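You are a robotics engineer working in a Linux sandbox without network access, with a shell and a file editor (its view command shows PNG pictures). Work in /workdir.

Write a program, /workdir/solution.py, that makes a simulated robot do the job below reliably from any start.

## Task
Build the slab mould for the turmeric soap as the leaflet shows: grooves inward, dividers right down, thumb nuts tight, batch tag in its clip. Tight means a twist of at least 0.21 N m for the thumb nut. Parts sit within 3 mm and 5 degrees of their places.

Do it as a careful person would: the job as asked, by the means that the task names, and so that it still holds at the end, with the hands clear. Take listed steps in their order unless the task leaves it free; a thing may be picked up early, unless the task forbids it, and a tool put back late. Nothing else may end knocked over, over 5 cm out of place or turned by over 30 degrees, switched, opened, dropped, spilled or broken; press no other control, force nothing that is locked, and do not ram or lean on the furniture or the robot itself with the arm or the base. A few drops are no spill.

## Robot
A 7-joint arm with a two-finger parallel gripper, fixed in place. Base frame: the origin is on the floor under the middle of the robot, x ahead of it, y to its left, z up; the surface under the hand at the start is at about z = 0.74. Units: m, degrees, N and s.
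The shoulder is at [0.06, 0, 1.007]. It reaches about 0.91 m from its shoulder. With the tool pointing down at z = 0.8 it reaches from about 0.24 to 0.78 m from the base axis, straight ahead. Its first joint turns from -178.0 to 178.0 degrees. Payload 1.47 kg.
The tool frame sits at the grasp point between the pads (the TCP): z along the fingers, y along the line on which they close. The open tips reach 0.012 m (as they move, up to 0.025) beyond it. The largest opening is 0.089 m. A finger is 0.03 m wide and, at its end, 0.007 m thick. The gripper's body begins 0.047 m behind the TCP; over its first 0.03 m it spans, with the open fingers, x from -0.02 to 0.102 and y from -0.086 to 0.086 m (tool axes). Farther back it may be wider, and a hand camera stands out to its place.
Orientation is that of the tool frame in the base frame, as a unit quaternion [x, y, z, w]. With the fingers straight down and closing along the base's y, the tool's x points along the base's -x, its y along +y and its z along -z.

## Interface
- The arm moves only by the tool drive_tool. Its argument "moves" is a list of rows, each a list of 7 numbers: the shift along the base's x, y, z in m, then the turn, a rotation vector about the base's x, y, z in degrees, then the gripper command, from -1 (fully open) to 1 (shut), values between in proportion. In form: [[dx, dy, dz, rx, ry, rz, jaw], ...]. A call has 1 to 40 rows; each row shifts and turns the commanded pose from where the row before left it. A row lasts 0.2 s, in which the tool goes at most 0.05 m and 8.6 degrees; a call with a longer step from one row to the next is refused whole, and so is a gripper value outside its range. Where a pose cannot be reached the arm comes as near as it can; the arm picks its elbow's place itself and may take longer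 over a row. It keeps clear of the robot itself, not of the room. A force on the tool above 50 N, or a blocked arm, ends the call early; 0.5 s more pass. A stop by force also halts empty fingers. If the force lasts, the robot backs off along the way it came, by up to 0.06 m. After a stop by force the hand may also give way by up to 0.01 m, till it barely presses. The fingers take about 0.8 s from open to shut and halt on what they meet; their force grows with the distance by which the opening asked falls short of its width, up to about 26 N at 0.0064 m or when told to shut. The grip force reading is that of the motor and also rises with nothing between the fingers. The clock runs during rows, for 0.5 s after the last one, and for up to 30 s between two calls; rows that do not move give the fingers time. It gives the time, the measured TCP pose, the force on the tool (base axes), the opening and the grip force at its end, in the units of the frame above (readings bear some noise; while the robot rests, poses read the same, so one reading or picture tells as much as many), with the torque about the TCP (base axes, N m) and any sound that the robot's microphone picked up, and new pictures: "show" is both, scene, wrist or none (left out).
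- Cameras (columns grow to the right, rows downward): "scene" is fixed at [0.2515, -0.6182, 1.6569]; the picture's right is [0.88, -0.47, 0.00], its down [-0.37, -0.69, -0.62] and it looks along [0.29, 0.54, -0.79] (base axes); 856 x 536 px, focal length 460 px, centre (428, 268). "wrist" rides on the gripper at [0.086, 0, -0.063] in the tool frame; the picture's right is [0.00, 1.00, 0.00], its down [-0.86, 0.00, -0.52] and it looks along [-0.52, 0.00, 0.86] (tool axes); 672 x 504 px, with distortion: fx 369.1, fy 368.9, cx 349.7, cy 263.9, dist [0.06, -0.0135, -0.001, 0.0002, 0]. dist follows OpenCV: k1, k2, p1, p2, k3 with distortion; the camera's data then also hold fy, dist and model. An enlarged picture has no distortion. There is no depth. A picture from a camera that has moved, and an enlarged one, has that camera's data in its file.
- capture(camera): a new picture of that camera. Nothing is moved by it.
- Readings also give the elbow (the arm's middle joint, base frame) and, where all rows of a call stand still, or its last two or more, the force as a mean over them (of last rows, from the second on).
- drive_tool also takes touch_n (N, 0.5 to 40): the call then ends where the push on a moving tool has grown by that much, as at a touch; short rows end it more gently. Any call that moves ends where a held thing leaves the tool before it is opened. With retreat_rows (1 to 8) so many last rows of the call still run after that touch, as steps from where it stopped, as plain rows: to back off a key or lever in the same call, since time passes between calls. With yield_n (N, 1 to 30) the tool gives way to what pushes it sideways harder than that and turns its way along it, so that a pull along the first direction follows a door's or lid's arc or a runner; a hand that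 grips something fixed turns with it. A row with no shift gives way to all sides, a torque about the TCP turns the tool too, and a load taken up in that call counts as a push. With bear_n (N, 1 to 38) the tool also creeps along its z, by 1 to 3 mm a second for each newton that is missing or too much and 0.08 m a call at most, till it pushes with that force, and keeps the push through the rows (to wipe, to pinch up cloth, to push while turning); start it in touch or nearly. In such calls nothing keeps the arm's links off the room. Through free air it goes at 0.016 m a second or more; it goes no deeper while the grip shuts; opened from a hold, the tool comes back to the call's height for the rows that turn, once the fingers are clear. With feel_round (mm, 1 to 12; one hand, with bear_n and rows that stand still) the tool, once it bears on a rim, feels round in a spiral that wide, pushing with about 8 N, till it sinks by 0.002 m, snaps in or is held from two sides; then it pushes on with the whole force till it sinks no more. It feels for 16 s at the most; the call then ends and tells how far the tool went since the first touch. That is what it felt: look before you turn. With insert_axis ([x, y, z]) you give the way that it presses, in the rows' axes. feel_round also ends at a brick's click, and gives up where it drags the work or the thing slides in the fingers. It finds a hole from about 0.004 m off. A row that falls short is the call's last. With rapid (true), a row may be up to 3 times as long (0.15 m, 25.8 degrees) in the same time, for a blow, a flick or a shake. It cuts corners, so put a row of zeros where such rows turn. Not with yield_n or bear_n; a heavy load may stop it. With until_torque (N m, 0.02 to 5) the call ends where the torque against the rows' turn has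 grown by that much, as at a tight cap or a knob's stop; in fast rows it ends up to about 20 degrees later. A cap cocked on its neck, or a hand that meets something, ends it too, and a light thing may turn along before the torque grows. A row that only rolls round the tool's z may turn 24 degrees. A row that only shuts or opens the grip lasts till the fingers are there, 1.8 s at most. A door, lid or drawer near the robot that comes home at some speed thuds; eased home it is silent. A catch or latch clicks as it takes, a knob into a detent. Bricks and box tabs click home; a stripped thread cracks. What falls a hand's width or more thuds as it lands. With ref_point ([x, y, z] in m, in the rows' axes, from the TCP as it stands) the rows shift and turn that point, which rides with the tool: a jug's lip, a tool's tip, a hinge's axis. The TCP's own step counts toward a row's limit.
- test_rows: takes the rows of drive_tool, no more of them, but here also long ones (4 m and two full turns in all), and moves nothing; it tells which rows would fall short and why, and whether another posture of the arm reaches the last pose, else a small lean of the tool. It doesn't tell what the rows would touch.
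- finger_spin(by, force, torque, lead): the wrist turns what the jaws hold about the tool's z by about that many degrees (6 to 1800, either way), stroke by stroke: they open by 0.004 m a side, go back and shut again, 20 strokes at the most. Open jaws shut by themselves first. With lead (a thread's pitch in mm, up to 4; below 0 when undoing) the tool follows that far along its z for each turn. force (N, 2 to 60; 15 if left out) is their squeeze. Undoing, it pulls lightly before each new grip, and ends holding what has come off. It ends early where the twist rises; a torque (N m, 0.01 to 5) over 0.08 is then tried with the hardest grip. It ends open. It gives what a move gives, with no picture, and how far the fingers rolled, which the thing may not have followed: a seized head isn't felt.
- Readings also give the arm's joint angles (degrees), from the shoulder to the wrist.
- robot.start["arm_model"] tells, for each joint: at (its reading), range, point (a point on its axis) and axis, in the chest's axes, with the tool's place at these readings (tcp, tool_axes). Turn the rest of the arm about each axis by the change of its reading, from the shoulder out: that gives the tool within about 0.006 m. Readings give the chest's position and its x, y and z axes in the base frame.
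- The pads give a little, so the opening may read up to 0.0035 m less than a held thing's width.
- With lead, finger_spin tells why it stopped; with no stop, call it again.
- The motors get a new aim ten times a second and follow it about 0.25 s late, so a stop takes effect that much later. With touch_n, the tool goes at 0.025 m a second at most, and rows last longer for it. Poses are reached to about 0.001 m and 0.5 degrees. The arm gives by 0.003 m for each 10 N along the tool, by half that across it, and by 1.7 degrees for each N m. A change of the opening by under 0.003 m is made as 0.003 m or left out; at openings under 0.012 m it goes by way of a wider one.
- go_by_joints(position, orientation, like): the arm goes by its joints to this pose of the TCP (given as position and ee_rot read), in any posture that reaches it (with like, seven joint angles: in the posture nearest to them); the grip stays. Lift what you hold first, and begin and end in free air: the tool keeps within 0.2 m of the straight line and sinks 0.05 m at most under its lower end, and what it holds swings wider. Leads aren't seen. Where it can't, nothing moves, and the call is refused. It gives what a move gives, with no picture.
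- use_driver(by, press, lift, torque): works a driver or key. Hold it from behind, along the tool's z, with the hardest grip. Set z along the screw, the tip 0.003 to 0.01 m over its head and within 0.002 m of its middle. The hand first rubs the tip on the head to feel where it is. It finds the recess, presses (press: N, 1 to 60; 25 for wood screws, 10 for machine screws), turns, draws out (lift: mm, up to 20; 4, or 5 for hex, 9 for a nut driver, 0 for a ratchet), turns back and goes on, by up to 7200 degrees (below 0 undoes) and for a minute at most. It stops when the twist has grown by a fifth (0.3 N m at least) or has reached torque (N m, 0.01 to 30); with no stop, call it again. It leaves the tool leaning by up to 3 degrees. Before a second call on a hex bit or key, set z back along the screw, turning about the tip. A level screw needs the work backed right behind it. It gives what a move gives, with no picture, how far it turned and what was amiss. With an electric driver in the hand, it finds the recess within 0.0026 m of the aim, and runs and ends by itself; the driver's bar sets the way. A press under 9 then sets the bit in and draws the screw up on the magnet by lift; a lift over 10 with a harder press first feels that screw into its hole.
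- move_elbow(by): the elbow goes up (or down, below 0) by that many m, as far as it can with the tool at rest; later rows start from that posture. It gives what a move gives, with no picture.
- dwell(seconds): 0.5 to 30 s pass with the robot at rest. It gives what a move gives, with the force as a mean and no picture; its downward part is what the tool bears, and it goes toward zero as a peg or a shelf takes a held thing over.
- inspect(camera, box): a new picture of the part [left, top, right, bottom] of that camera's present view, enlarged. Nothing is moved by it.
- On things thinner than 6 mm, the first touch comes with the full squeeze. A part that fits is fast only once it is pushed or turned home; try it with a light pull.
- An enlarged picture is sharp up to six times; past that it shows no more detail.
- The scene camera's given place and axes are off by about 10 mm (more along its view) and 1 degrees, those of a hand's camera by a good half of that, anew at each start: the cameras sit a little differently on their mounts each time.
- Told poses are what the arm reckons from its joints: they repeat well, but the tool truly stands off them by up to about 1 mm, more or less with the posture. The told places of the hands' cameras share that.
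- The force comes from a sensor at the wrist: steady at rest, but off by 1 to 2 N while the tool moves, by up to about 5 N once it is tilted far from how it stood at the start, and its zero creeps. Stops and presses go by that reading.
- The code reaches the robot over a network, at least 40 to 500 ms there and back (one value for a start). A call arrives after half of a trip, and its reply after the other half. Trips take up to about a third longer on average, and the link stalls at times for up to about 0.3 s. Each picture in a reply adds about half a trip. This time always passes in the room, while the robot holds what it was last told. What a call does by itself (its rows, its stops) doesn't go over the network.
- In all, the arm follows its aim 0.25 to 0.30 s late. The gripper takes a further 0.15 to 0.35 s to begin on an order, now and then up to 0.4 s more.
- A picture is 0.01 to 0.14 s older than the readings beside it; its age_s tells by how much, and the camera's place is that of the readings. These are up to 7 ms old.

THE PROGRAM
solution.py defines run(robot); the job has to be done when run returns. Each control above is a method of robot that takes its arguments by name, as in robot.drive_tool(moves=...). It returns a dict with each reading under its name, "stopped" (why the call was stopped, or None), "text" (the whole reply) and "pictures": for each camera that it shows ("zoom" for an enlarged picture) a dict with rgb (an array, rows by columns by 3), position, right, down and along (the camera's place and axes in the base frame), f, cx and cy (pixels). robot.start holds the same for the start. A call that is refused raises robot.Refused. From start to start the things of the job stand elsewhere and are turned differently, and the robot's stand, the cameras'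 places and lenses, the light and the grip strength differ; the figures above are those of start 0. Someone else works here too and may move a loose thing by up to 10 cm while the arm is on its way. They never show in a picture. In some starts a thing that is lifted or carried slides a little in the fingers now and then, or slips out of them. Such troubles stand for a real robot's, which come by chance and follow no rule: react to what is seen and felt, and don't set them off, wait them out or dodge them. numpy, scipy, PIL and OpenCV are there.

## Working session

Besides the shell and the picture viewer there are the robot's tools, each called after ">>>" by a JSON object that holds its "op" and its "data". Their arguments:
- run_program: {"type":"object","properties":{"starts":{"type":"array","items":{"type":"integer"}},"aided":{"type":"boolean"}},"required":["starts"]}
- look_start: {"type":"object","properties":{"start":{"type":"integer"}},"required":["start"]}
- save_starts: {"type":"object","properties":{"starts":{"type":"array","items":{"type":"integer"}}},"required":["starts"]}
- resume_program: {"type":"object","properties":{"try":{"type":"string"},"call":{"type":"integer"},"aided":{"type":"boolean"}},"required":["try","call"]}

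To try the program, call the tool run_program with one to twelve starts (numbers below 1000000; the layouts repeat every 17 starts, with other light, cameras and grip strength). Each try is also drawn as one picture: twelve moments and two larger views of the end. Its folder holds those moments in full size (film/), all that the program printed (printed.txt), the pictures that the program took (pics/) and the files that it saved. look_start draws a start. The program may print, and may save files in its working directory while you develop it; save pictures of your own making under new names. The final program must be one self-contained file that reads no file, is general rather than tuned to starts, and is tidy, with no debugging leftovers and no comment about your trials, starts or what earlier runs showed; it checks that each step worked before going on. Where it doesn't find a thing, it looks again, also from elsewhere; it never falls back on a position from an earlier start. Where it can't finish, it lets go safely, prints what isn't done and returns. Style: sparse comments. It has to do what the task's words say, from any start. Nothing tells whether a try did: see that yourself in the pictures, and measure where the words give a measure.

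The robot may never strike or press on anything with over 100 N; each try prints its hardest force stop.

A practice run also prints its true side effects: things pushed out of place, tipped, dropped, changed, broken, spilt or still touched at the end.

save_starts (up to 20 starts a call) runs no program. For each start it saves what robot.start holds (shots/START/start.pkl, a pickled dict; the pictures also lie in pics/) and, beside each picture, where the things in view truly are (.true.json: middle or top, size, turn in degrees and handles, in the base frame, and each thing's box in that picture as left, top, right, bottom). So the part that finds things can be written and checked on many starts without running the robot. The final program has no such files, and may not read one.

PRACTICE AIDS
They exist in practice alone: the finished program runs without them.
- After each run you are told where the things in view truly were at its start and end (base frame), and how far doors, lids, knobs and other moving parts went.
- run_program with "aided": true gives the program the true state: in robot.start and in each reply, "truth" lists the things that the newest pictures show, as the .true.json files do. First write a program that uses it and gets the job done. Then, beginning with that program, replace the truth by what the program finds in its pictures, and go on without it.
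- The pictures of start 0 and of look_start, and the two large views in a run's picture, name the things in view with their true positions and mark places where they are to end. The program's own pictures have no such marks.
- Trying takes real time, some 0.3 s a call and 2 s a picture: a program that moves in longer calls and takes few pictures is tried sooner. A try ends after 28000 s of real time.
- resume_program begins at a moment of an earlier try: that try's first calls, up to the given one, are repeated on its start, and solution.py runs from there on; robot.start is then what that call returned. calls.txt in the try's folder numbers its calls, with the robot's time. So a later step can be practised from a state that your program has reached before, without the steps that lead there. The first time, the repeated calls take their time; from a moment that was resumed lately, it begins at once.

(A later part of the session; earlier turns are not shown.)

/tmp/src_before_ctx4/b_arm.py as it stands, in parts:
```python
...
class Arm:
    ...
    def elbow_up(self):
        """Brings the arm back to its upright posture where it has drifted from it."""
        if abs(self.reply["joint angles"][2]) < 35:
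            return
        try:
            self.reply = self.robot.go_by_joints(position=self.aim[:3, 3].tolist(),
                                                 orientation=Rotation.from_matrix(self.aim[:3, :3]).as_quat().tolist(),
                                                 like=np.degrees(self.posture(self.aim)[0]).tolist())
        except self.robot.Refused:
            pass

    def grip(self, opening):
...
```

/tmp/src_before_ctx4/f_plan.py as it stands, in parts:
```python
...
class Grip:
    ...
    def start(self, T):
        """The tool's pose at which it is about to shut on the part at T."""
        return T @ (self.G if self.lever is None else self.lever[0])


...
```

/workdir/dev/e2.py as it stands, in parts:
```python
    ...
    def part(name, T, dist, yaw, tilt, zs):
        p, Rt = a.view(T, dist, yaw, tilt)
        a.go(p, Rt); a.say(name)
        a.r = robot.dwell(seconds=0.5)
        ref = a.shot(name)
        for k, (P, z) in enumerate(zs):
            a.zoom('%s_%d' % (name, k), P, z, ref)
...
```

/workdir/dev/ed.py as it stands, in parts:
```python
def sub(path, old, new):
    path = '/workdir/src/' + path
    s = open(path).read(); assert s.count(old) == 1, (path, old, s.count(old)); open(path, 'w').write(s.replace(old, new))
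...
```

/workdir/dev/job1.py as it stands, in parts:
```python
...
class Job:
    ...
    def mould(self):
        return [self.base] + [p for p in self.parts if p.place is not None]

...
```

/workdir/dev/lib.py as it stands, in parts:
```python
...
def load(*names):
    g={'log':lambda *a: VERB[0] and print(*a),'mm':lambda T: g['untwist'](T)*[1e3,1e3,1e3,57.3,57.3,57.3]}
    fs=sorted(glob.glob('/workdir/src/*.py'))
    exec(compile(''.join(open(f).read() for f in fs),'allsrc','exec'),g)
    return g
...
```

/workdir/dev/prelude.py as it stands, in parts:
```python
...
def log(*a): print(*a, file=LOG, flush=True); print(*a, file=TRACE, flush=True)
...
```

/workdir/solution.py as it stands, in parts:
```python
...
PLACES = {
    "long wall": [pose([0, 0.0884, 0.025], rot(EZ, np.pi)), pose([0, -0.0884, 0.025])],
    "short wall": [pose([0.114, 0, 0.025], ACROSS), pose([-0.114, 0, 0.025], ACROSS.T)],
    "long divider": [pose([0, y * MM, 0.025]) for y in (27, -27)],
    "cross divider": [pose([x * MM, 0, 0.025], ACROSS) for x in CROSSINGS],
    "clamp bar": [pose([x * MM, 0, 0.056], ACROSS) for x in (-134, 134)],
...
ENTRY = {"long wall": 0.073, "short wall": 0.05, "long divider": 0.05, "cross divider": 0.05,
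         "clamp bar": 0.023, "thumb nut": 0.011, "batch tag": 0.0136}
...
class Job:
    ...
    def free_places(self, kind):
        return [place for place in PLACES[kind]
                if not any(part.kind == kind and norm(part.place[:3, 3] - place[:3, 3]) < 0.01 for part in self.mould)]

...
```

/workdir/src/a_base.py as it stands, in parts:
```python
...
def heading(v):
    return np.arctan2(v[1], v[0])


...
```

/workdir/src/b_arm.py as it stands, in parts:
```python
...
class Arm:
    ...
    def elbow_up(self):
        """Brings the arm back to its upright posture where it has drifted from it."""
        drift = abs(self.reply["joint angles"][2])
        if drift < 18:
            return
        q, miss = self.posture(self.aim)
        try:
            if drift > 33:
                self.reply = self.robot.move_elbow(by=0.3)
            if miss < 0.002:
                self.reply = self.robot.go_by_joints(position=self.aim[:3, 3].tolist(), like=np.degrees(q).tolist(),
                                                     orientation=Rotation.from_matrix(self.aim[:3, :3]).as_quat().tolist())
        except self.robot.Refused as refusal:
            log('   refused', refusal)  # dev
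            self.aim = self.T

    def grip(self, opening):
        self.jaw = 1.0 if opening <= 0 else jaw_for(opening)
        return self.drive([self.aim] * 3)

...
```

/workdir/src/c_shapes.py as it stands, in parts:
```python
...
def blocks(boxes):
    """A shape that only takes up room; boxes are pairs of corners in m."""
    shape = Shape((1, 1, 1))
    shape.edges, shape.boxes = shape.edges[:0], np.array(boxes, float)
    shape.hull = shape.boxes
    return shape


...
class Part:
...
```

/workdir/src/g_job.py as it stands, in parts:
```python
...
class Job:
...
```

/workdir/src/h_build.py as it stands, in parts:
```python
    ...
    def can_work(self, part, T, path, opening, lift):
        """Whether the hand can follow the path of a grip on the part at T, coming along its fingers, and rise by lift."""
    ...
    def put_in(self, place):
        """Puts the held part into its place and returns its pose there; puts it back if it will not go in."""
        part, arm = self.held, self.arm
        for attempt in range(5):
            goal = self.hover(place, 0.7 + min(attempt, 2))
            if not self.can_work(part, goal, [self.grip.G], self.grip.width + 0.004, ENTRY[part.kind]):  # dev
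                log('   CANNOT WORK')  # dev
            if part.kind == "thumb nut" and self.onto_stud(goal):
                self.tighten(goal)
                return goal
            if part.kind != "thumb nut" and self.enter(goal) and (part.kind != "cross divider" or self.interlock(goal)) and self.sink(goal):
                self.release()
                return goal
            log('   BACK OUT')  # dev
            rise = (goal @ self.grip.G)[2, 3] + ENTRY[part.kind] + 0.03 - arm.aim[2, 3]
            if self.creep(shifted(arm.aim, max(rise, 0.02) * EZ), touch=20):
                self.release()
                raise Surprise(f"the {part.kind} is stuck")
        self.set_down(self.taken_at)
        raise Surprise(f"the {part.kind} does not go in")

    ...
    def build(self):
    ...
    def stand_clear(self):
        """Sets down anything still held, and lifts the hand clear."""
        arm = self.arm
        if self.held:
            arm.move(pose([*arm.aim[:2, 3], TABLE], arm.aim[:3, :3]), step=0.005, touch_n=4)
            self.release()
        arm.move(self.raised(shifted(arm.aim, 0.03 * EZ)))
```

View /workdir/start0/pics/000_scene.png

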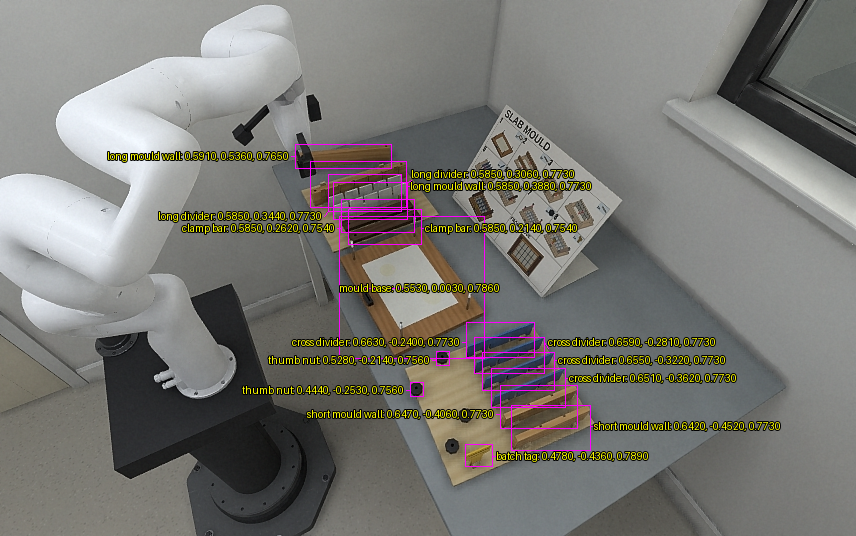

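```bash
cd /workdir && ls runs | tail -22 && ls -la runs/026_start122 && cat dev/lib.py dev/show.py dev/t15.py dev/sum.py dev/seg.sh dev/ed.py; nproc; free -m; df -h /workdir
```

```text
018_start112
018_start113
018_start114
018_start116
018_start118
018_start8
019_start113
019_start118
020_start113
021_start113
022_start113
023_start102
023_start116
024_start104
024_start2
025_start104
026_start122
026_start125
026_start127
026_start129
026_start134
026_start135
total 1748
drwxr-xr-x  2 agent agent    4096 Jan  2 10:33 .
drwxr-xr-x 82 agent agent    4096 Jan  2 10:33 ..
-rw-r--r--  1 agent agent   10040 Jan  1  1970 calls.txt
-rw-r--r--  1 agent agent 1462370 Jan  1  1970 film.png
-rw-r--r--  1 agent agent    9585 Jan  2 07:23 log.txt
-rw-r--r--  1 agent agent       0 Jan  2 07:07 printed.txt
-rw-r--r--  1 agent agent    9053 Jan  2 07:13 s137.pkl
-rw-r--r--  1 agent agent    9053 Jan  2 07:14 s171.pkl
-rw-r--r--  1 agent agent    9212 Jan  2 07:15 s198.pkl
-rw-r--r--  1 agent agent    9399 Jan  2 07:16 s244.pkl
-rw-r--r--  1 agent agent    9399 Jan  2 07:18 s286.pkl
-rw-r--r--  1 agent agent    9399 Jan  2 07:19 s328.pkl
-rw-r--r--  1 agent agent    9558 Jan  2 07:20 s354.pkl
-rw-r--r--  1 agent agent    9558 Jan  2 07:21 s387.pkl
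-rw-r--r--  1 agent agent    9558 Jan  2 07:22 s423.pkl
-rw-r--r--  1 agent agent    9558 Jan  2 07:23 s457.pkl
-rw-r--r--  1 agent agent    7185 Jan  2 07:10 s63.pkl
-rw-r--r--  1 agent agent    7660 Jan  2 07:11 s92.pkl
-rw-r--r--  1 agent agent   96262 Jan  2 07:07 solution.py
-rw-r--r--  1 agent agent   49795 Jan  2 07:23 trace.txt
import sys, pickle, glob
sys.path.insert(0,'/workdir')
import numpy as np, cv2
VERB=[0]
def load(*names):
    g={'log':lambda *a: VERB[0] and print(*a),'mm':lambda T: g['untwist'](T)*[1e3,1e3,1e3,57.3,57.3,57.3]}
    fs=sorted(glob.glob('/workdir/src/*.py'))
    exec(compile(''.join(open(f).read() for f in fs),'allsrc','exec'),g)
    return g
globals().update(load())
np.set_printoptions(precision=2,suppress=True,linewidth=170)
def save(name,im): cv2.imwrite(name,np.ascontiguousarray(im[...,::-1]))
def tile(ims,nc):
    h=max(i.shape[0] for i in ims); w=max(i.shape[1] for i in ims)
    W=np.zeros((h*((len(ims)+nc-1)//nc),w*nc,3),np.uint8)
    for k,i in enumerate(ims): W[h*(k//nc):h*(k//nc)+i.shape[0],w*(k%nc):w*(k%nc)+i.shape[1]]=i
    return W
KIND={'long mould wall':'long wall','short mould wall':'short wall','mould base':'base'}
def truth_parts(tr):
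    out=[]
    for t in tr:
        k=KIND.get(t['name'],t['name'])
        if k not in SHAPES: continue
        c=np.array(t['centre'],float); yaw=t['yaw']*DEG
        if k=='base': c[2]=0.76
        if k=='clamp bar': yaw+=np.pi/2
        p=Part(k,pose(c,rot(EZ,yaw))); p.tilt=t.get('tilt',0); p.true=p.T.copy(); out.append(p)
    return out
def load_run(path):
    S=pickle.load(open(path+'/shots.pkl','rb')); lens=Lens()
    V={s['name']:View(s,s['T'],s['w'],lens) for s in S}
    parts=[]
    for s in S:
        for p in truth_parts(s['truth'] or []):
            if not any(q.kind==p.kind and np.linalg.norm(q.p-p.p)<0.005 for q in parts): parts.append(p)
    return V,parts,lens
def overlay(view,parts,others=None,scale=1,gain=1):
    im=cv2.resize(np.clip(view.rgb*gain,0,255).astype(np.uint8),None,fx=scale,fy=scale,interpolation=cv2.INTER_CUBIC)
    for p in parts:
        t=Trace(p,view,parts if others is None else others,3)
        if not t.n: continue
        o,c=t.nearest(1.0)
        for uv,oo,cc in zip(t.uv,o,c):
            q=(uv+.5)*scale-.5
            cv2.circle(im,(int(round(q[0])),int(round(q[1]))),1 if scale>1 else 0,(0,255,0) if cc>.3 and abs(oo)<1 else (255,0,0),-1)
    return im
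def mm(T): return untwist(T)*[1e3,1e3,1e3,57.3,57.3,57.3]
def shot_view(s):
    lens=Lens(); lens.seat=s['seat']; return View(s,s['T'],s['w'],lens)
def shot_parts(s):
    out=[]
    for k,T,pl in s['parts']:
        p=Part(k,T.copy()); p.place=pl; out.append(p)
    return out
def shots(run):
    f=open('/workdir/runs/'+run+'/shots.pkl','rb'); out=[]
    while True:
        try: o=pickle.load(f)
        except Exception: return out
        out+=o if isinstance(o,list) else [o]
from lib import *
run=sys.argv[1]; S=shots(run)
if len(sys.argv)==2: print([(i,s['name']) for i,s in enumerate(S)]); sys.exit()
ims=[]
for a in sys.argv[2:]:
    s=S[int(a.rstrip('o'))]; lens=Lens(); lens.seat=s.get('seat',np.eye(4)); v=View(s,s['T'],s['w'],lens); im=s['rgb'].copy()
    if a.endswith('o'): im=overlay(v,[Part(k,T) for k,T,_ in s['parts']])
    cv2.putText(im,a+' '+s['name'],(5,15),0,.5,(255,0,255)); ims.append(im)
save('/tmp/m.png',tile(ims,2 if len(ims)<5 else 3))
from lib import *
import time
L=pickle.load(open('dev/layouts.pkl','rb'))
class R: start=pickle.load(open('shots/0/start.pkl','rb'))
def mkjob(k):
    job=Job(R); ps=truth_parts(L[k]); b=[p for p in ps if p.kind=='base'][0]
    if b.T[:2,1]@b.T[:2,3]<0: b.T=b.T@HALF_TURN
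    job.base=b; job.site=b.T; job.mould=[b,Part('clip',b.T)]; job.loose=[p for p in ps if p is not b]
    for p in job.loose:
        if p.tilt>80: p.T=p.T@pose(R=rot(EX,np.pi/2))
    job.room=surroundings(job.site,job.loose)
    return job
if __name__=='__main__':
  for k in map(int,sys.argv[1:]) if len(sys.argv)>1 else L:
    job=mkjob(k); out='%2d'%k; t0=time.time()
    for kind in PLACES:
        for p in sorted([p for p in job.loose if p.kind==kind],key=lambda p:norm(p.p-job.base.p)):
            pl=job.plan(p); nm=kind[0]+kind.split()[1][0]
            if pl:
                g,place=pl; z=g.G[:3,2]; lean=np.degrees(norm(rotvec((inv(g.G)@g.path[0])[:3,:3])))
                out+=' %s%.0f'%(nm,np.degrees(np.arcsin(z[0])))+('L%.0f'%lean if lean>1 else '')+('c%.1f'%(g.cost-3*abs(np.arcsin(z[0]))) if g.cost-3*abs(np.arcsin(z[0]))>.01 else '')
            else: out+=' %s:NONE'%nm; place=job.free_places(kind)[0]
            job.loose.remove(p); p.T=job.base.T@place; p.place=place; job.mould.append(p)
    print(out,'%.0fs'%(time.time()-t0))
"""one line per run: outcome, troubles, true end errors"""
from lib import *
import re, os
def true_errors(tr):
    ps=truth_parts(tr); b=[p for p in ps if p.kind=='base']
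    if not b: return 'no base'
    b=b[0]; out=[]
    if b.T[:2,1]@b.T[:2,3]<0: b.T=b.T@HALF_TURN
    worst=0; bad=[]
    for kind in PLACES:
        for pl in PLACES[kind]:
            c=[inv(b.T@pl)@p.T for p in ps if p.kind==kind]
            if not c or kind=='thumb nut': continue
            T=min(c,key=lambda T:norm(T[:3,3])); e=norm(T[:3,3])*1e3
            if e>2.5: bad.append('%s %s'%(kind,np.round(T[:3,3]*1e3)))
            else: worst=max(worst,e)
    return 'worst %.1f'%worst+(' BAD %d %s'%(len(bad),bad[:2]) if bad else '')
for d in sorted(sum((glob.glob('runs/'+a+'*') for a in sys.argv[1:]),[]),key=lambda d:(d[:8],int(d.split('start')[1]))):
    if not os.path.exists(d+'/log.txt'): print(d,'no log'); continue
    L=open(d+'/log.txt').read(); ls=L.strip().split('\n')
    ev=[]; cur=''
    for l in ls:
        if l.startswith('# '):
            w=l.split(); cur=w[1][0]+w[2][0]
            if w[1] in('rearrange','adopted'): ev.append(w[1][:5]+':'+w[2][0]+w[3][0])
        for key,tag in (('BACK OUT','back'),('CANNOT','cannot'),('NOT IN PLACE','notin'),('travel short','short'),('DROPPED','DROP'),('refused','refused'),('recheck','recheck'),('felt','felt')):
            if key in l: ev.append(cur+':'+tag)
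        if l.startswith('SURPRISE') and 'slipped' not in l: ev.append('['+l[9:]+']')
    ev2=[]
    for e in ev:
        if ev2 and ev2[-1][0]==e: ev2[-1][1]+=1
        else: ev2.append([e,1])
    sup=[float(x) for x in re.findall(r'  check (\S+)',L)]
    err=''
    if os.path.exists(d+'/shots.pkl'):
        S=shots(d[5:])
        if S and S[-1]['truth']: err=true_errors(S[-1]['truth'])
    s=int(d.split('start')[1])
    print(d[5:],'L%d'%(s%17),ls[-1][:70],'|',err,'| minchk %.2f |'%min(sup+[1]),' '.join(e+('x%d'%n if n>1 else '') for e,n in ev2)[:420])
#!/bin/bash
# seg.sh RUN n [m]: compact log of the n-th..m-th '#' sections
awk -v a=$2 -v b=${3:-$2} '/^#/{n++} n>=a&&n<=b' /workdir/runs/$1/log.txt | grep -v -E "stop: stopped in row|register|guess|fallen|lower \[|^   mould" | sed -E 's/^ +//; s/ +/ /g; s/\[ /[/g; s/in hand \[[^]]*\]/hand/; s/\[([0-9]+) [a-z_]+ [0-9]+s\]/<\1>/; s/-0\. /0 /g; s/0\. /0 /g; s/-?0\. ?\]/0]/g' | awk '{printf "%s%s",(/^#|^Trace|^File|Error|SURP|BACK/?"\n":" |"),$0}' | sed -E "s,( \|<[0-9]+>)+( \|<[0-9]+>),\2,g"; echo
def sub(path, old, new):
    path = '/workdir/src/' + path
    s = open(path).read(); assert s.count(old) == 1, (path, old, s.count(old)); open(path, 'w').write(s.replace(old, new))
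def span(path, start, end, new):
    path = '/workdir/src/' + path
    s = open(path).read(); i = s.index(start); j = s.index(end, i) if end else len(s); open(path, 'w').write(s[:i] + new + s[j:])
2
               total        used        free      shared  buff/cache   available
Mem:            3984         259        3812          13          72        3725
Swap:              0           0           0
Filesystem      Size  Used Avail Use% Mounted on
/dev/vda        252G  2.0G   80G   3% /
```

```bash
cd /workdir && cat > dev/st.py <<'EOF'
"""offline job from a saved state"""
from lib import *
class R: start=pickle.load(open('/workdir/shots/0/start.pkl','rb'))
def state(run,call=None):
    fs=sorted(glob.glob('/workdir/runs/%s/s[0-9]*.pkl'%run),key=lambda f:int(f.split('/s')[-1][:-4]))
    f=fs[-1] if call is None else '/workdir/runs/%s/s%d.pkl'%(run,call)
    s=pickle.load(open(f,'rb')); job=Job(R); vars(job.lens).update(s['lens']); vars(job.arm).update(s['arm'])
    def P(k,T,pl,sup,ex,boxes):
        p=Part(k,T,None if boxes is None else blocks(boxes)); p.place,p.support,p.examined=pl,sup,ex; return p
    job.mould,job.loose,job.room=([P(*x) for x in s[k]] for k in ('mould','loose','room'))
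    job.base,job.site=job.mould[0],s['site']; job.file=f
    return job
def describe(job,odd=False):
    for p in job.loose:
        T=inv(job.site)@p.T
        if not odd or p.T[2,2]<0.999: print('  %-14s'%p.kind,T[:3,3]*1e3,'yaw %.0f'%np.degrees(heading(T[:3,0])),'zrow',p.T[2,:3],'sup %.2f'%p.support,'r %.2f'%norm(p.p[:2]))
if __name__=='__main__':
    for a in sys.argv[1:]:
        r,*c=a.split(':'); job=state(r,int(c[0]) if c else None); print(job.file,'site',job.site[:3,3],'%.0f'%np.degrees(heading(job.site[:3,0])),'mould',len(job.mould)-2); describe(job)
EOF
cd dev && python st.py 026_start122 026_start129 | cut -c1-130; for s in 125 127 134 135; do python st.py 026_start$s | grep -E "runs|short|long wall|cross"| cut -c1-130; done
```

```text
/workdir/runs/026_start122/s457.pkl site [0.61 0.11 0.76] -89 mould 3
  short wall     [268.04  32.99  12.89] yaw 89 zrow [0. 0. 1.] sup 0.96 r 0.67
  cross divider  [285.97  45.62  13.17] yaw 89 zrow [ 0. -0.  1.] sup 0.95 r 0.68
  cross divider  [327.74  44.77  13.33] yaw 89 zrow [0. 0. 1.] sup 0.94 r 0.70
  batch tag      [ 415.45 -121.49   29.44] yaw 89 zrow [-0. -0.  1.] sup 0.94 r 0.58
  cross divider  [204.64  46.49  13.07] yaw 89 zrow [ 0. -0.  1.] sup 0.94 r 0.67
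  thumb nut      [ 358.15 -135.43   -3.03] yaw -1 zrow [0. 0. 1.] sup 0.94 r 0.54
  cross divider  [245.69  45.89  13.11] yaw 89 zrow [0. 0. 1.] sup 0.93 r 0.67
  thumb nut      [202.86 -88.46  -3.68] yaw 89 zrow [0. 0. 1.] sup 0.92 r 0.53
  thumb nut      [306.85 -89.84  -3.54] yaw 89 zrow [0. 0. 1.] sup 0.92 r 0.56
  clamp bar      [-219.79  -35.73   -7.47] yaw 82 zrow [0.   0.01 1.  ] sup 0.92 r 0.66
  clamp bar      [-267.92  -28.55   -7.5 ] yaw 82 zrow [0.   0.02 1.  ] sup 0.92 r 0.69
  thumb nut      [ 226.9  -159.8    -3.75] yaw 15 zrow [0. 0. 1.] sup 0.91 r 0.47
  long divider   [-313.96  -22.06   11.2 ] yaw 82 zrow [ 0.   -0.14  0.99] sup 0.90 r 0.72
  long divider   [-353.5   -16.21   10.66] yaw 82 zrow [ 0.   -0.05  1.  ] sup 0.83 r 0.74
/workdir/runs/026_start129/s449.pkl site [0.46 0.11 0.76] -93 mould 3
  cross divider  [309.34 101.09  14.  ] yaw 102 zrow [-0.  0.  1.] sup 0.95 r 0.58
  short wall     [329.88  91.92  13.9 ] yaw 99 zrow [-0. -0.  1.] sup 0.95 r 0.58
  cross divider  [269.13  92.78  13.98] yaw 102 zrow [0. 0. 1.] sup 0.94 r 0.56
  thumb nut      [358.22 -26.82  -2.23] yaw 11 zrow [0. 0. 1.] sup 0.93 r 0.48
  clamp bar      [-205.34   14.05   -7.42] yaw 93 zrow [-0.    0.01  1.  ] sup 0.93 r 0.58
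  cross divider  [349.52 109.58  14.14] yaw 102 zrow [ 0. -0.  1.] sup 0.93 r 0.60
  cross divider  [229.    84.42  13.9 ] yaw 102 zrow [0. 0. 1.] sup 0.93 r 0.55
  thumb nut      [407.13 -42.24  -1.89] yaw -2 zrow [0. 0. 1.] sup 0.93 r 0.49
  thumb nut      [256.32 -47.85  -2.7 ] yaw 12 zrow [0. 0. 1.] sup 0.92 r 0.42
  long divider   [-297.21    9.3    11.18] yaw 93 zrow [-0.  0.  1.] sup 0.92 r 0.63
  batch tag      [470.9  -34.18  30.7 ] yaw 102 zrow [-0.  0.  1.] sup 0.91 r 0.54
  thumb nut      [286.12 -93.77  -2.59] yaw 6 zrow [0. 0. 1.] sup 0.91 r 0.39
  clamp bar      [-253.23   11.57   -7.5 ] yaw 93 zrow [-0.    0.01  1.  ] sup 0.90 r 0.60
  long divider   [-336.87    7.26   10.9 ] yaw 93 zrow [-0.   -0.08  1.  ] sup 0.90 r 0.66
/workdir/runs/026_start125/s576.pkl site [0.51 0.16 0.76] -87 mould 3
  cross divider  [260.77  61.24  11.91] yaw 88 zrow [ 0.   -0.14  0.99] sup 0.93 r 0.59
  cross divider  [345.01  57.58  11.57] yaw 88 zrow [0. 0. 1.] sup 0.93 r 0.61
  short wall     [275.35  31.06  11.71] yaw 85 zrow [ 0.   -0.36  0.93] sup 0.92 r 0.57
  cross divider  [306.18  58.87  11.55] yaw 88 zrow [0.   0.14 0.99] sup 0.91 r 0.60
  cross divider  [221.96  62.95  12.07] yaw 88 zrow [0. 0. 1.] sup 0.91 r 0.59
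/workdir/runs/026_start127/s814.pkl site [0.62 0.01 0.76] -92 mould 9
  cross divider  [284.82  39.84   3.9 ] yaw 89 zrow [ 0.    0.79 -0.61] sup 0.90 r 0.70
/workdir/runs/026_start134/s403.pkl site [0.52 0.16 0.76] -93 mould 1
  short wall     [394.52  98.21  12.23] yaw 91 zrow [-0.  0.  1.] sup 0.95 r 0.64
  long wall      [-533.41  -11.54  -13.02] yaw 92 zrow [-0. -1.  0.] sup 0.94 r 0.88
  short wall     [440.64  99.16  12.02] yaw 91 zrow [-0. -0.  1.] sup 0.93 r 0.66
  cross divider  [350.59  97.27  12.55] yaw 91 zrow [0. 0. 1.] sup 0.93 r 0.63
  cross divider  [309.75  96.43  12.79] yaw 91 zrow [-0. -0.  1.] sup 0.92 r 0.62
  cross divider  [228.    94.68  12.97] yaw 91 zrow [-0.  0.  1.] sup 0.92 r 0.61
  cross divider  [268.87  95.58  13.01] yaw 91 zrow [-0.  0.  1.] sup 0.91 r 0.61
/workdir/runs/026_start135/s419.pkl site [0.54 0.05 0.76] -88 mould 3
  short wall     [314.02  37.63  11.15] yaw 89 zrow [-0. -0.  1.] sup 0.96 r 0.65
  cross divider  [295.72  54.44  11.41] yaw 89 zrow [0. 0. 1.] sup 0.94 r 0.65
  cross divider  [336.79  53.64  11.34] yaw 89 zrow [0. 0. 1.] sup 0.94 r 0.67
  cross divider  [254.74  55.33  11.5 ] yaw 89 zrow [0. 0. 1.] sup 0.93 r 0.64
  cross divider  [213.79  56.13  11.68] yaw 89 zrow [ 0. -0.  1.] sup 0.92 r 0.63
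```

```bash
cd /workdir && for d in runs/0[01]* runs/02[0-5]*; do [ -f $d/log.txt ] && awk -v d=$d '/^# [a-z]+ [a-z]+ \[/{n++; k=$2" "$3} /DROPPED/{print d, "carry", n, k}' $d/log.txt; done; echo; cat runs/026_start127/log.txt | grep -v -E "^ +\[|register|mould|stop:" | tail -50 | cut -c1-170
```

```text
runs/012_start47 carry 9 cross divider
runs/015_start8 carry 3 short wall
runs/017_start13 carry 3 short wall
runs/018_start105 carry 1 long wall
runs/018_start112 carry 4 short wall
runs/019_start118 carry 1 long wall

STATE s566 call 566
# rearrange cross divider [(array([284.8,  39.7,   4.3]), array([ -0. ,  79. , -61.3]))]
   shelves 1
   locate 0.83 204 [-0.1  0.1  0.2  0.   0.  -0. ]
SURPRISE the fingers met something
survey bt97 cb94 tn93 tn92 cb92 tn92 tn90 cd90 10 seat [-2.3  1.6  3.   0.4 -0.1 -0. ] cpu 81s mem 191MB
STATE s608 call 608
   examined 0.90 [ 0.2  0.2 -0.2 -0.  -0.1 -0.1] [ -0.1  79.  -61.4]
# rearrange cross divider [(array([284.9,  39.9,   4.3]), array([ -0.1,  79. , -61.4]))]
   shelves 1
   locate 0.85 204 [-0.3 -0.   0.1  0.   0.  -0. ]
   gripped 0.0 short 7.7
SURPRISE the fingers missed the cross divider
survey bt96 cb95 cb93 tn93 tn92 tn91 cd91 tn89 10 seat [-2.3  1.6  3.   0.4 -0.1 -0. ] cpu 83s mem 191MB
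STATE s661 call 661
   examined 0.85 [-0.1  0.6 -0.2  0.1 -0.1 -0.2] [ -0.2  78.9 -61.5]
# rearrange cross divider [(array([285. ,  39.8,   4.5]), array([ -0.2,  78.9, -61.5]))]
   shelves 1
   locate 0.85 204 [-0.1 -0.3  0.1  0.  -0.   0. ]
SURPRISE the fingers met something
survey bt95 cb94 tn94 tn93 cb92 tn92 cd91 tn89 10 seat [-2.3  1.6  3.   0.4 -0.1 -0. ] cpu 86s mem 191MB
STATE s711 call 711
   examined 0.88 [ 0.1  0.5 -0.5  0.2 -0.1 -0.1] [ -0.2  78.8 -61.6]
# rearrange cross divider [(array([284.8,  39.9,   4.7]), array([ -0.2,  78.8, -61.6]))]
   shelves 1
   locate 0.83 204 [-0.  -0.1  0.2  0.  -0.   0. ]
SURPRISE the fingers met something
survey bt96 cb94 tn93 tn92 tn92 cb91 cd90 tn88 10 seat [-2.3  1.6  3.   0.4 -0.1 -0. ] cpu 89s mem 191MB
STATE s761 call 761
   examined 0.89 [ 0.1  0.1 -0.2  0.1 -0.1 -0. ] [ -0.1  78.9 -61.5]
# rearrange cross divider [(array([284.8,  39.9,   4.3]), array([ -0.1,  78.9, -61.5]))]
   shelves 1
   locate 0.85 204 [-0.1 -0.   0.1  0.   0.1 -0. ]
   gripped 0.0 short 7.8
SURPRISE the fingers missed the cross divider
survey bt96 cb94 tn93 tn92 cb92 tn92 cd90 tn88 10 seat [-2.3  1.6  3.   0.4 -0.1 -0. ] cpu 91s mem 191MB
STATE s814 call 814
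   examined 0.90 [-0.   0.4 -0.3  0.1 -0.1 -0.1] [ -0.1  78.9 -61.5]
# rearrange cross divider [(array([284.8,  39.8,   4.4]), array([ -0.1,  78.9, -61.5]))]
   shelves 1
   locate 0.83 204 [-0.1  0.   0.3  0.   0.  -0. ]
   gripped 31.3 short 0.0
SURPRISE the fingers missed the cross divider
Traceback (most recent call last):
  File "solution.py", line 1921, in run
    job.build()
    ~~~~~~~~~^^
  File "solution.py", line 1828, in build
    raise Trouble(str(surprise)) from None
<run_path>.Trouble: the fingers missed the cross divider
```

```bash
cd /workdir && grep -E "^# |hover<put_in|pick<add" runs/026_start127/trace.txt | cut -c1-200 | awk '/^#/{print; n=0; next} {n++; if(n==4||n==7||n==8)print}' | head -50
```

```text
# long wall [-431.   -47.    13.5] [ -0.2  -0.7 100. ] cost 0.00 G [-0.  -0.  13.8] z [   0.    0. -100.] 101s
# long wall [-524.4  -16.     5.9] [  0.    0.9 100. ] cost 3.38 G [ 0.   0.  21.8] z [   0.   -0. -100.] 182s
# forced drop long wall 2
# rearrange long wall [(array([-473.5,  -35.2,    5.4]), array([-10.7,  99.4,   0.7]))]
# long wall [-54.1 -19.1  34.2] [-24.2  97.    0.4] cost 1.92 G [-0.  -0.  31.8] z [   0.    0. -100.] 336s
# short wall [446.1  43.8  11.4] [  0.1   0.1 100. ] cost 0.52 G [-1.4  0.  16. ] z [ 17.4  -0.  -98.5] 391s
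# forced drop short wall 2
# short wall [445.4  41.3  11.9] [  0.2  -0.2 100. ] cost 0.52 G [-1.4  0.  16. ] z [ 17.4  -0.  -98.5] 463s
# short wall [400.   44.1  12. ] [  0.3  -0.1 100. ] cost 0.38 G [-15.   -0.   13.8] z [   0.    0. -100.] 513s
# long divider [-298.9  -42.1   13.4] [  0.2   0.2 100. ] cost 0.00 G [ 0.   0.  13.8] z [   0.   -0. -100.] 575s
# forced drop long divider 2
# long divider [-299.4  -41.9   13.2] [  0.1   0.2 100. ] cost 0.00 G [ 0.   0.  13.8] z [   0.   -0. -100.] 644s
# long divider [-337.1  -43.4   13.1] [  0.1   0.2 100. ] cost 0.00 G [ 0.   0.  13.8] z [   0.   -0. -100.] 703s
# cross divider [233.   45.8  12. ] [  0.2  -0.1 100. ] cost 0.00 G [ 0.   0.  13.8] z [   0.   -0. -100.] 752s
# cross divider [274.   45.3  11.9] [  0.1   0.1 100. ] cost 0.00 G [ 0.   0.  13.8] z [   0.   -0. -100.] 822s
# forced drop cross divider 3
# cross divider [315.1  45.   12.4] [  0.1  -0.1 100. ] cost 0.00 G [ 0.   0.  13.8] z [   0.   -0. -100.] 938s
# cross divider [356.1  44.6  12.1] [  0.2  -0.2 100. ] cost 0.00 G [ 0.   0.  13.8] z [   0.   -0. -100.] 989s
# rearrange cross divider [(array([284.8,  39.7,   4.3]), array([ -0. ,  79. , -61.3]))]
# rearrange cross divider [(array([284.9,  39.9,   4.3]), array([ -0.1,  79. , -61.4]))]
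# rearrange cross divider [(array([285. ,  39.8,   4.5]), array([ -0.2,  78.9, -61.5]))]
# rearrange cross divider [(array([284.8,  39.9,   4.7]), array([ -0.2,  78.8, -61.6]))]
# rearrange cross divider [(array([284.8,  39.9,   4.3]), array([ -0.1,  78.9, -61.5]))]
# rearrange cross divider [(array([284.8,  39.8,   4.4]), array([ -0.1,  78.9, -61.5]))]
```

```bash
cd /workdir && cp -r src dev/src_026 && cat > src/i_run.py <<'EOF'


def run(robot):
    job, reason = Job(robot), None
    try:
        job.build()
    except Exception as error:
        reason = error
    try:
        job.stand_clear()
    except (Surprise, robot.Refused) as error:
        print(f"The hand did not get clear: {error}")
    missing = [f"{len(job.free_places(kind))} x {kind}" for kind in PLACES if job.free_places(kind)]
    if reason or missing:
        print(f"Not done ({reason}). Still to be put in or checked: {', '.join(missing) or 'the ' + job.mould[-1].kind}.")
    else:
        print("The mould is built, its nuts are tight and the tag is in its clip.")
EOF
python - <<'EOF'
import sys; sys.path.insert(0,'dev')
from ed import *
sub('h_build.py','''            if not self.can_work(part, goal, [self.grip.G], self.grip.width + 0.004, ENTRY[part.kind]):  # dev
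                log('   CANNOT WORK')  # dev
''','')
sub('b_arm.py','''        except self.robot.Refused as refusal:
            log('   refused', refusal)  # dev
''','''        except self.robot.Refused:
            log('   refused')  # dev
''')
EOF
cat > dev/mk.sh <<'EOF'
#!/bin/bash
# mk.sh NAME: dev build (reads its harness from dev/); mk.sh final: the tidy program
cd /workdir
if [ "$1" = final ]; then
  cat src/*.py | grep -v '# dev$' | cat -s | python -c "
import sys,re
s=sys.stdin.read()
s=re.sub(r'\n\n+(?=(def |class |# ------------------------------------------------------------+ ))','\n\n\n',s)
s=re.sub(r'(?m)^(# -{60,} .*)\n\n+',r'\1\n\n',s)
out=[];top=False
for blk in re.split(r'(\n\n+)',s):
    if blk.strip():
        if top and re.match(r'[A-Z_]',blk): out[-1]='\n\n\n'
        last=[l for l in blk.split('\n') if l and not l[0].isspace()]
        if last: top=last[-1].startswith(('def ','class '))
    out.append(blk)
sys.stdout.write(''.join(out).rstrip()+'\n')" > solution.py
else
  cat src/*.py > solution.py
  cat dev/prelude.py dev/run_${1:-all}.py > dev/harness.py
  echo "exec(compile(open('/workdir/dev/harness.py').read(), 'harness', 'exec'))" >> solution.py
fi
python -m py_compile solution.py && echo built $(wc -l < solution.py)
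EOF
dev/mk.sh final; grep -n -E "log\(|keep\(|mm\(|usage\(" solution.py; python -m pyflakes solution.py 2>&1 | head; sed -n 1,30p solution.py
```

```text
built 1824
664:    pixels = np.log(np.vstack([view.rgb[:300:4, ::4].reshape(-1, 3) for view in views]) + 4.0)
672:        logs = (np.log(cv2.GaussianBlur(view.rgb.astype(np.float32), (3, 3), 0.7) + 4) - view.lens.cast).astype(np.float32)
902:                patches.append((abs(np.log(size)), plan.place(cells.mean(0), heading(axis), z)))
python3.13: No module named pyflakes
"""Builds the slab mould: finds every part with the hand camera, fits it to its place and checks it."""
from itertools import product

import cv2
import numpy as np
from numpy.linalg import inv, norm
from scipy.spatial.transform import Rotation

MM = 1e-3
DEG = np.pi / 180
EX, EY, EZ = np.eye(3)


class Trouble(Exception):
    """A step that cannot be finished."""


class Surprise(Exception):
    """Things are not where they were thought to be: look again."""


# ---------------------------------------------------------------- poses

def rot(axis, angle):
    return Rotation.from_rotvec(np.asarray(axis, float) * angle).as_matrix()


def pose(p=(0, 0, 0), R=None):
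    T = np.eye(4)
    T[:3, 3] = p
```

>>> {"op": "run_program", "data": {"starts": [139,142,144,146,151]}}

```text
start 139: the program ran to its end; ended at 1727 s after 592 calls; force stops 0; side effects: none; picture: runs/027_start139/film.png
truly, at the start (base frame, m): mould base middle [0.609, 0.105, 0.786], turned -89.0 degrees; short mould wall middle [0.658, -0.265, 0.773], turned 0.0 degrees; long divider middle [0.586, 0.454, 0.773], turned -7.0 degrees; clamp bar middle [0.576, 0.373, 0.754], turned -97.0 degrees; long mould wall middle [0.542, 0.574, 0.773], turned 160.0 degrees; long mould wall middle [0.592, 0.498, 0.773], turned 173.0 degrees; long divider middle [0.581, 0.416, 0.773], turned -7.0 degrees; clamp bar middle [0.57, 0.325, 0.754], turned -97.0 degrees; short mould wall middle [0.658, -0.311, 0.773], turned 0.0 degrees; cross divider middle [0.658, -0.098, 0.773], turned 0.0 degrees; cross divider middle [0.658, -0.139, 0.773], turned 0.0 degrees; cross divider middle [0.658, -0.18, 0.773], turned 0.0 degrees; batch tag middle [0.493, -0.311, 0.789], turned 0.0 degrees; cross divider middle [0.658, -0.221, 0.773], turned 0.0 degrees; thumb nut middle [0.523, -0.098, 0.756], turned -90.0 degrees; thumb nut middle [0.452, -0.123, 0.756], turned 150.0 degrees
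truly, at the end (base frame, m): mould base middle [0.608, 0.105, 0.786], turned -89.0 degrees; short mould wall middle [0.611, -0.009, 0.785], turned 1.0 degrees; long divider middle [0.636, 0.106, 0.785], turned 91.0 degrees; clamp bar middle [0.61, -0.028, 0.816], turned -89.0 degrees; long mould wall middle [0.696, 0.107, 0.785], turned 91.0 degrees; long mould wall middle [0.519, 0.103, 0.785], turned -89.0 degrees; long divider middle [0.582, 0.104, 0.785], turned 91.0 degrees; clamp bar middle [0.604, 0.238, 0.816], turned -89.0 degrees; short mould wall middle [0.607, 0.219, 0.785], turned -179.0 degrees; cross divider middle [0.609, 0.083, 0.785], turned 1.0 degrees; cross divider middle [0.608, 0.127, 0.785], turned 2.0 degrees; cross divider middle [0.607, 0.171, 0.785], turned 2.0 degrees; batch tag middle [0.498, 0.102, 0.801], turned 91.0 degrees; cross divider middle [0.61, 0.039, 0.785], turned 1.0 degrees; thumb nut middle [0.517, 0.237, 0.83], turned -59.0 degrees; thumb nut middle [0.698, -0.027, 0.83], turned 170.0 degrees
The mould is built, its nuts are tight and the tag is in its clip.

start 142: the program ran to its end; ended at 1627 s after 576 calls; force stops 0; side effects: none; picture: runs/027_start142/film.png
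truly, at the start (base frame, m): mould base middle [0.512, 0.164, 0.786], turned -88.0 degrees; short mould wall middle [0.585, -0.221, 0.773], turned 0.0 degrees; long divider middle [0.535, 0.494, 0.773], turned 0.0 degrees; clamp bar middle [0.535, 0.412, 0.754], turned -90.0 degrees; long mould wall middle [0.535, 0.588, 0.773], turned 180.0 degrees; long mould wall middle [0.535, 0.538, 0.773], turned 180.0 degrees; long divider middle [0.535, 0.456, 0.773], turned 0.0 degrees; clamp bar middle [0.535, 0.364, 0.754], turned -90.0 degrees; short mould wall middle [0.585, -0.267, 0.773], turned 0.0 degrees; cross divider middle [0.585, -0.054, 0.773], turned 0.0 degrees; cross divider middle [0.585, -0.095, 0.773], turned 0.0 degrees; cross divider middle [0.585, -0.136, 0.773], turned 0.0 degrees; batch tag middle [0.42, -0.267, 0.789], turned 0.0 degrees; cross divider middle [0.585, -0.177, 0.773], turned 0.0 degrees; thumb nut middle [0.468, -0.042, 0.756], turned 34.0 degrees; thumb nut middle [0.376, -0.094, 0.756], turned -156.0 degrees
truly, at the end (base frame, m): mould base middle [0.512, 0.165, 0.786], turned -88.0 degrees; short mould wall middle [0.516, 0.05, 0.785], turned 2.0 degrees; long divider middle [0.54, 0.165, 0.785], turned 92.0 degrees; clamp bar middle [0.516, 0.031, 0.816], turned -88.0 degrees; long mould wall middle [0.6, 0.167, 0.785], turned 92.0 degrees; long mould wall middle [0.423, 0.162, 0.785], turned -88.0 degrees; long divider middle [0.486, 0.163, 0.785], turned 92.0 degrees; clamp bar middle [0.507, 0.298, 0.816], turned -88.0 degrees; short mould wall middle [0.51, 0.278, 0.785], turned -179.0 degrees; cross divider middle [0.515, 0.098, 0.785], turned 1.0 degrees; cross divider middle [0.514, 0.142, 0.785], turned 2.0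 degrees; cross divider middle [0.511, 0.186, 0.785], turned 2.0 degrees; batch tag middle [0.402, 0.161, 0.801], turned 92.0 degrees; cross divider middle [0.511, 0.23, 0.785], turned 2.0 degrees; thumb nut middle [0.42, 0.296, 0.83], turned 66.0 degrees; thumb nut middle [0.604, 0.033, 0.83], turned -158.0 degrees
The mould is built, its nuts are tight and the tag is in its clip.

start 144: the program ran to its end; ended at 3774 s after 1191 calls; force stops 0; side effects: none; picture: runs/027_start144/film.png
truly, at the start (base frame, m): mould base middle [0.616, 0.006, 0.786], turned -92.0 degrees; short mould wall middle [0.645, -0.395, 0.773], turned -3.0 degrees; long divider middle [0.585, 0.344, 0.773], turned 0.0 degrees; clamp bar middle [0.585, 0.262, 0.754], turned -90.0 degrees; long mould wall middle [0.585, 0.438, 0.773], turned 180.0 degrees; long mould wall middle [0.62, 0.53, 0.765], turned -19.0 degrees; long divider middle [0.585, 0.306, 0.773], turned 0.0 degrees; clamp bar middle [0.585, 0.214, 0.754], turned -90.0 degrees; short mould wall middle [0.643, -0.441, 0.773], turned -3.0 degrees; cross divider middle [0.653, -0.229, 0.773], turned -3.0 degrees; cross divider middle [0.651, -0.27, 0.773], turned -3.0 degrees; cross divider middle [0.649, -0.311, 0.773], turned -3.0 degrees; batch tag middle [0.478, -0.433, 0.789], turned -3.0 degrees; cross divider middle [0.647, -0.351, 0.773], turned -3.0 degrees; thumb nut middle [0.518, -0.222, 0.756], turned -93.0 degrees; thumb nut middle [0.47, -0.272, 0.756], turned -93.0 degrees
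truly, at the end (base frame, m): mould base middle [0.616, 0.006, 0.786], turned -92.0 degrees; short mould wall middle [0.622, 0.119, 0.785], turned 178.0 degrees; long divider middle [0.644, 0.004, 0.785], turned 88.0 degrees; clamp bar middle [0.611, -0.128, 0.816], turned -93.0 degrees; long mould wall middle [0.704, 0.002, 0.785], turned 88.0 degrees; long mould wall middle [0.528, 0.009, 0.785], turned -92.0 degrees; long divider middle [0.59, 0.006, 0.785], turned 88.0 degrees; clamp bar middle [0.62, 0.14, 0.816], turned -92.0 degrees; short mould wall middle [0.612, -0.109, 0.785], turned -2.0 degrees; cross divider middle [0.62, 0.071, 0.785], turned -3.0 degrees; cross divider middle [0.617, 0.027, 0.785], turned -2.0 degrees; cross divider middle [0.615, -0.017, 0.785], turned -2.0 degrees; batch tag middle [0.478, -0.434, 0.789], turned -3.0 degrees; cross divider middle [0.614, -0.061, 0.785], turned -2.0 degrees; thumb nut middle [0.533, 0.143, 0.83], turned -71.0 degrees; thumb nut middle [0.709, 0.136, 0.83], turned -72.0 degrees
Not done (no thumb nut is in sight). Still to be put in or checked: 1 x thumb nut, 1 x batch tag.

start 146: the program ran to its end; ended at 1716 s after 607 calls; force stops 0; side effects: none; picture: runs/027_start146/film.png
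truly, at the start (base frame, m): mould base middle [0.46, 0.109, 0.786], turned -93.0 degrees; short mould wall middle [0.558, -0.289, 0.773], turned 9.0 degrees; long divider middle [0.485, 0.444, 0.773], turned 0.0 degrees; clamp bar middle [0.485, 0.362, 0.754], turned -90.0 degrees; long mould wall middle [0.506, 0.631, 0.769], turned 155.0 degrees; long mould wall middle [0.485, 0.488, 0.773], turned 180.0 degrees; long divider middle [0.485, 0.406, 0.773], turned 0.0 degrees; clamp bar middle [0.485, 0.314, 0.754], turned -90.0 degrees; short mould wall middle [0.565, -0.334, 0.773], turned 9.0 degrees; cross divider middle [0.533, -0.123, 0.773], turned 9.0 degrees; cross divider middle [0.539, -0.164, 0.773], turned 9.0 degrees; cross divider middle [0.545, -0.205, 0.773], turned 9.0 degrees; batch tag middle [0.402, -0.359, 0.789], turned 9.0 degrees; cross divider middle [0.551, -0.245, 0.773], turned 9.0 degrees; thumb nut middle [0.399, -0.144, 0.756], turned -81.0 degrees; thumb nut middle [0.352, -0.171, 0.756], turned -88.0 degrees
truly, at the end (base frame, m): mould base middle [0.46, 0.11, 0.786], turned -93.0 degrees; short mould wall middle [0.455, -0.004, 0.785], turned -3.0 degrees; long divider middle [0.487, 0.108, 0.785], turned 87.0 degrees; clamp bar middle [0.452, -0.024, 0.816], turned -93.0 degrees; long mould wall middle [0.548, 0.105, 0.785], turned 87.0 degrees; long mould wall middle [0.371, 0.114, 0.785], turned -93.0 degrees; long divider middle [0.433, 0.111, 0.785], turned 87.0 degrees; clamp bar middle [0.467, 0.243, 0.816], turned -93.0 degrees; short mould wall middle [0.466, 0.224, 0.785], turned 177.0 degrees; cross divider middle [0.462, 0.132, 0.785], turned -3.0 degrees; cross divider middle [0.463, 0.176, 0.785], turned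 -3.0 degrees; cross divider middle [0.459, 0.088, 0.785], turned -3.0 degrees; batch tag middle [0.35, 0.115, 0.801], turned 87.0 degrees; cross divider middle [0.457, 0.044, 0.785], turned -3.0 degrees; thumb nut middle [0.379, 0.248, 0.83], turned -72.0 degrees; thumb nut middle [0.54, -0.029, 0.83], turned -76.0 degrees
The mould is built, its nuts are tight and the tag is in its clip.

start 151: the program ran to its end; ended at 1915 s after 647 calls; force stops 0; side effects: none; picture: runs/027_start151/film.png
truly, at the start (base frame, m): mould base middle [0.523, 0.161, 0.786], turned -93.0 degrees; short mould wall middle [0.599, -0.239, 0.773], turned -2.0 degrees; long divider middle [0.542, 0.519, 0.773], turned 0.0 degrees; clamp bar middle [0.542, 0.437, 0.754], turned -90.0 degrees; long mould wall middle [0.543, 0.613, 0.773], turned 180.0 degrees; long mould wall middle [0.542, 0.563, 0.773], turned 180.0 degrees; long divider middle [0.542, 0.481, 0.773], turned 0.0 degrees; clamp bar middle [0.542, 0.389, 0.754], turned -90.0 degrees; short mould wall middle [0.598, -0.285, 0.773], turned -2.0 degrees; cross divider middle [0.605, -0.073, 0.773], turned -2.0 degrees; cross divider middle [0.604, -0.114, 0.773], turned -2.0 degrees; cross divider middle [0.602, -0.155, 0.773], turned -2.0 degrees; batch tag middle [0.433, -0.279, 0.789], turned -2.0 degrees; cross divider middle [0.601, -0.196, 0.773], turned -2.0 degrees; thumb nut middle [0.47, -0.068, 0.756], turned -92.0 degrees; thumb nut middle [0.365, -0.086, 0.748], turned -14.0 degrees
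truly, at the end (base frame, m): mould base middle [0.522, 0.161, 0.786], turned -93.0 degrees; short mould wall middle [0.517, 0.047, 0.785], turned -3.0 degrees; long divider middle [0.55, 0.16, 0.785], turned 87.0 degrees; clamp bar middle [0.515, 0.027, 0.816], turned -93.0 degrees; long mould wall middle [0.435, 0.166, 0.785], turned -93.0 degrees; long mould wall middle [0.611, 0.156, 0.785], turned 87.0 degrees; long divider middle [0.496, 0.163, 0.785], turned 87.0 degrees; clamp bar middle [0.529, 0.295, 0.816], turned -93.0 degrees; short mould wall middle [0.529, 0.275, 0.785], turned 177.0 degrees; cross divider middle [0.52, 0.096, 0.785], turned -3.0 degrees; cross divider middle [0.522, 0.139, 0.785], turned -3.0 degrees; cross divider middle [0.524, 0.184, 0.785], turned -3.0 degrees; batch tag middle [0.414, 0.168, 0.801], turned 87.0 degrees; cross divider middle [0.526, 0.227, 0.785], turned -3.0 degrees; thumb nut middle [0.442, 0.3, 0.83], turned -62.0 degrees; thumb nut middle [0.603, 0.022, 0.83], turned -16.0 degrees
The mould is built, its nuts are tight and the tag is in its clip.
```

```bash
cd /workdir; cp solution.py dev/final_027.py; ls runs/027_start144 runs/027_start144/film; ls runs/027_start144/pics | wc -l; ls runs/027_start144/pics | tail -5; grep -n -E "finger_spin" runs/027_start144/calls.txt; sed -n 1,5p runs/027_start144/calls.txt
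```

```text
runs/027_start144:
calls.txt
film
film.png
pics
printed.txt
solution.py

runs/027_start144/film:
00_0s.png
01_52s.png
02_174s.png
03_271s.png
04_428s.png
05_875s.png
06_1107s.png
07_1597s.png
08_1992s.png
09_2508s.png
10_3459s.png
11_3774s.png
598
993_zoom.png
996_zoom.json
996_zoom.png
999_zoom.json
999_zoom.png
421:421 812.5 s finger_spin
423:423 875.4 s finger_spin
425:425 912.4 s finger_spin
427:427 926.3 s finger_spin
499:499 1107.5 s finger_spin
501:501 1170.7 s finger_spin
503:503 1207.0 s finger_spin
505:505 1224.3 s finger_spin
507:507 1237.7 s finger_spin
509:509 1261.0 s finger_spin
536:536 1372.4 s finger_spin
538:538 1435.5 s finger_spin
540:540 1470.1 s finger_spin
542:542 1484.1 s finger_spin
570:570 1597.0 s finger_spin
572:572 1660.8 s finger_spin
574:574 1698.6 s finger_spin
576:576 1715.8 s finger_spin
578:578 1729.0 s finger_spin
580:580 1746.6 s finger_spin
582:582 1779.3 s finger_spin
584:584 1788.7 s finger_spin
1 1.2 s drive_tool
2 5.9 s drive_tool
3 8.3 s drive_tool
4 9.4 s drive_tool
5 9.5 s inspect
```

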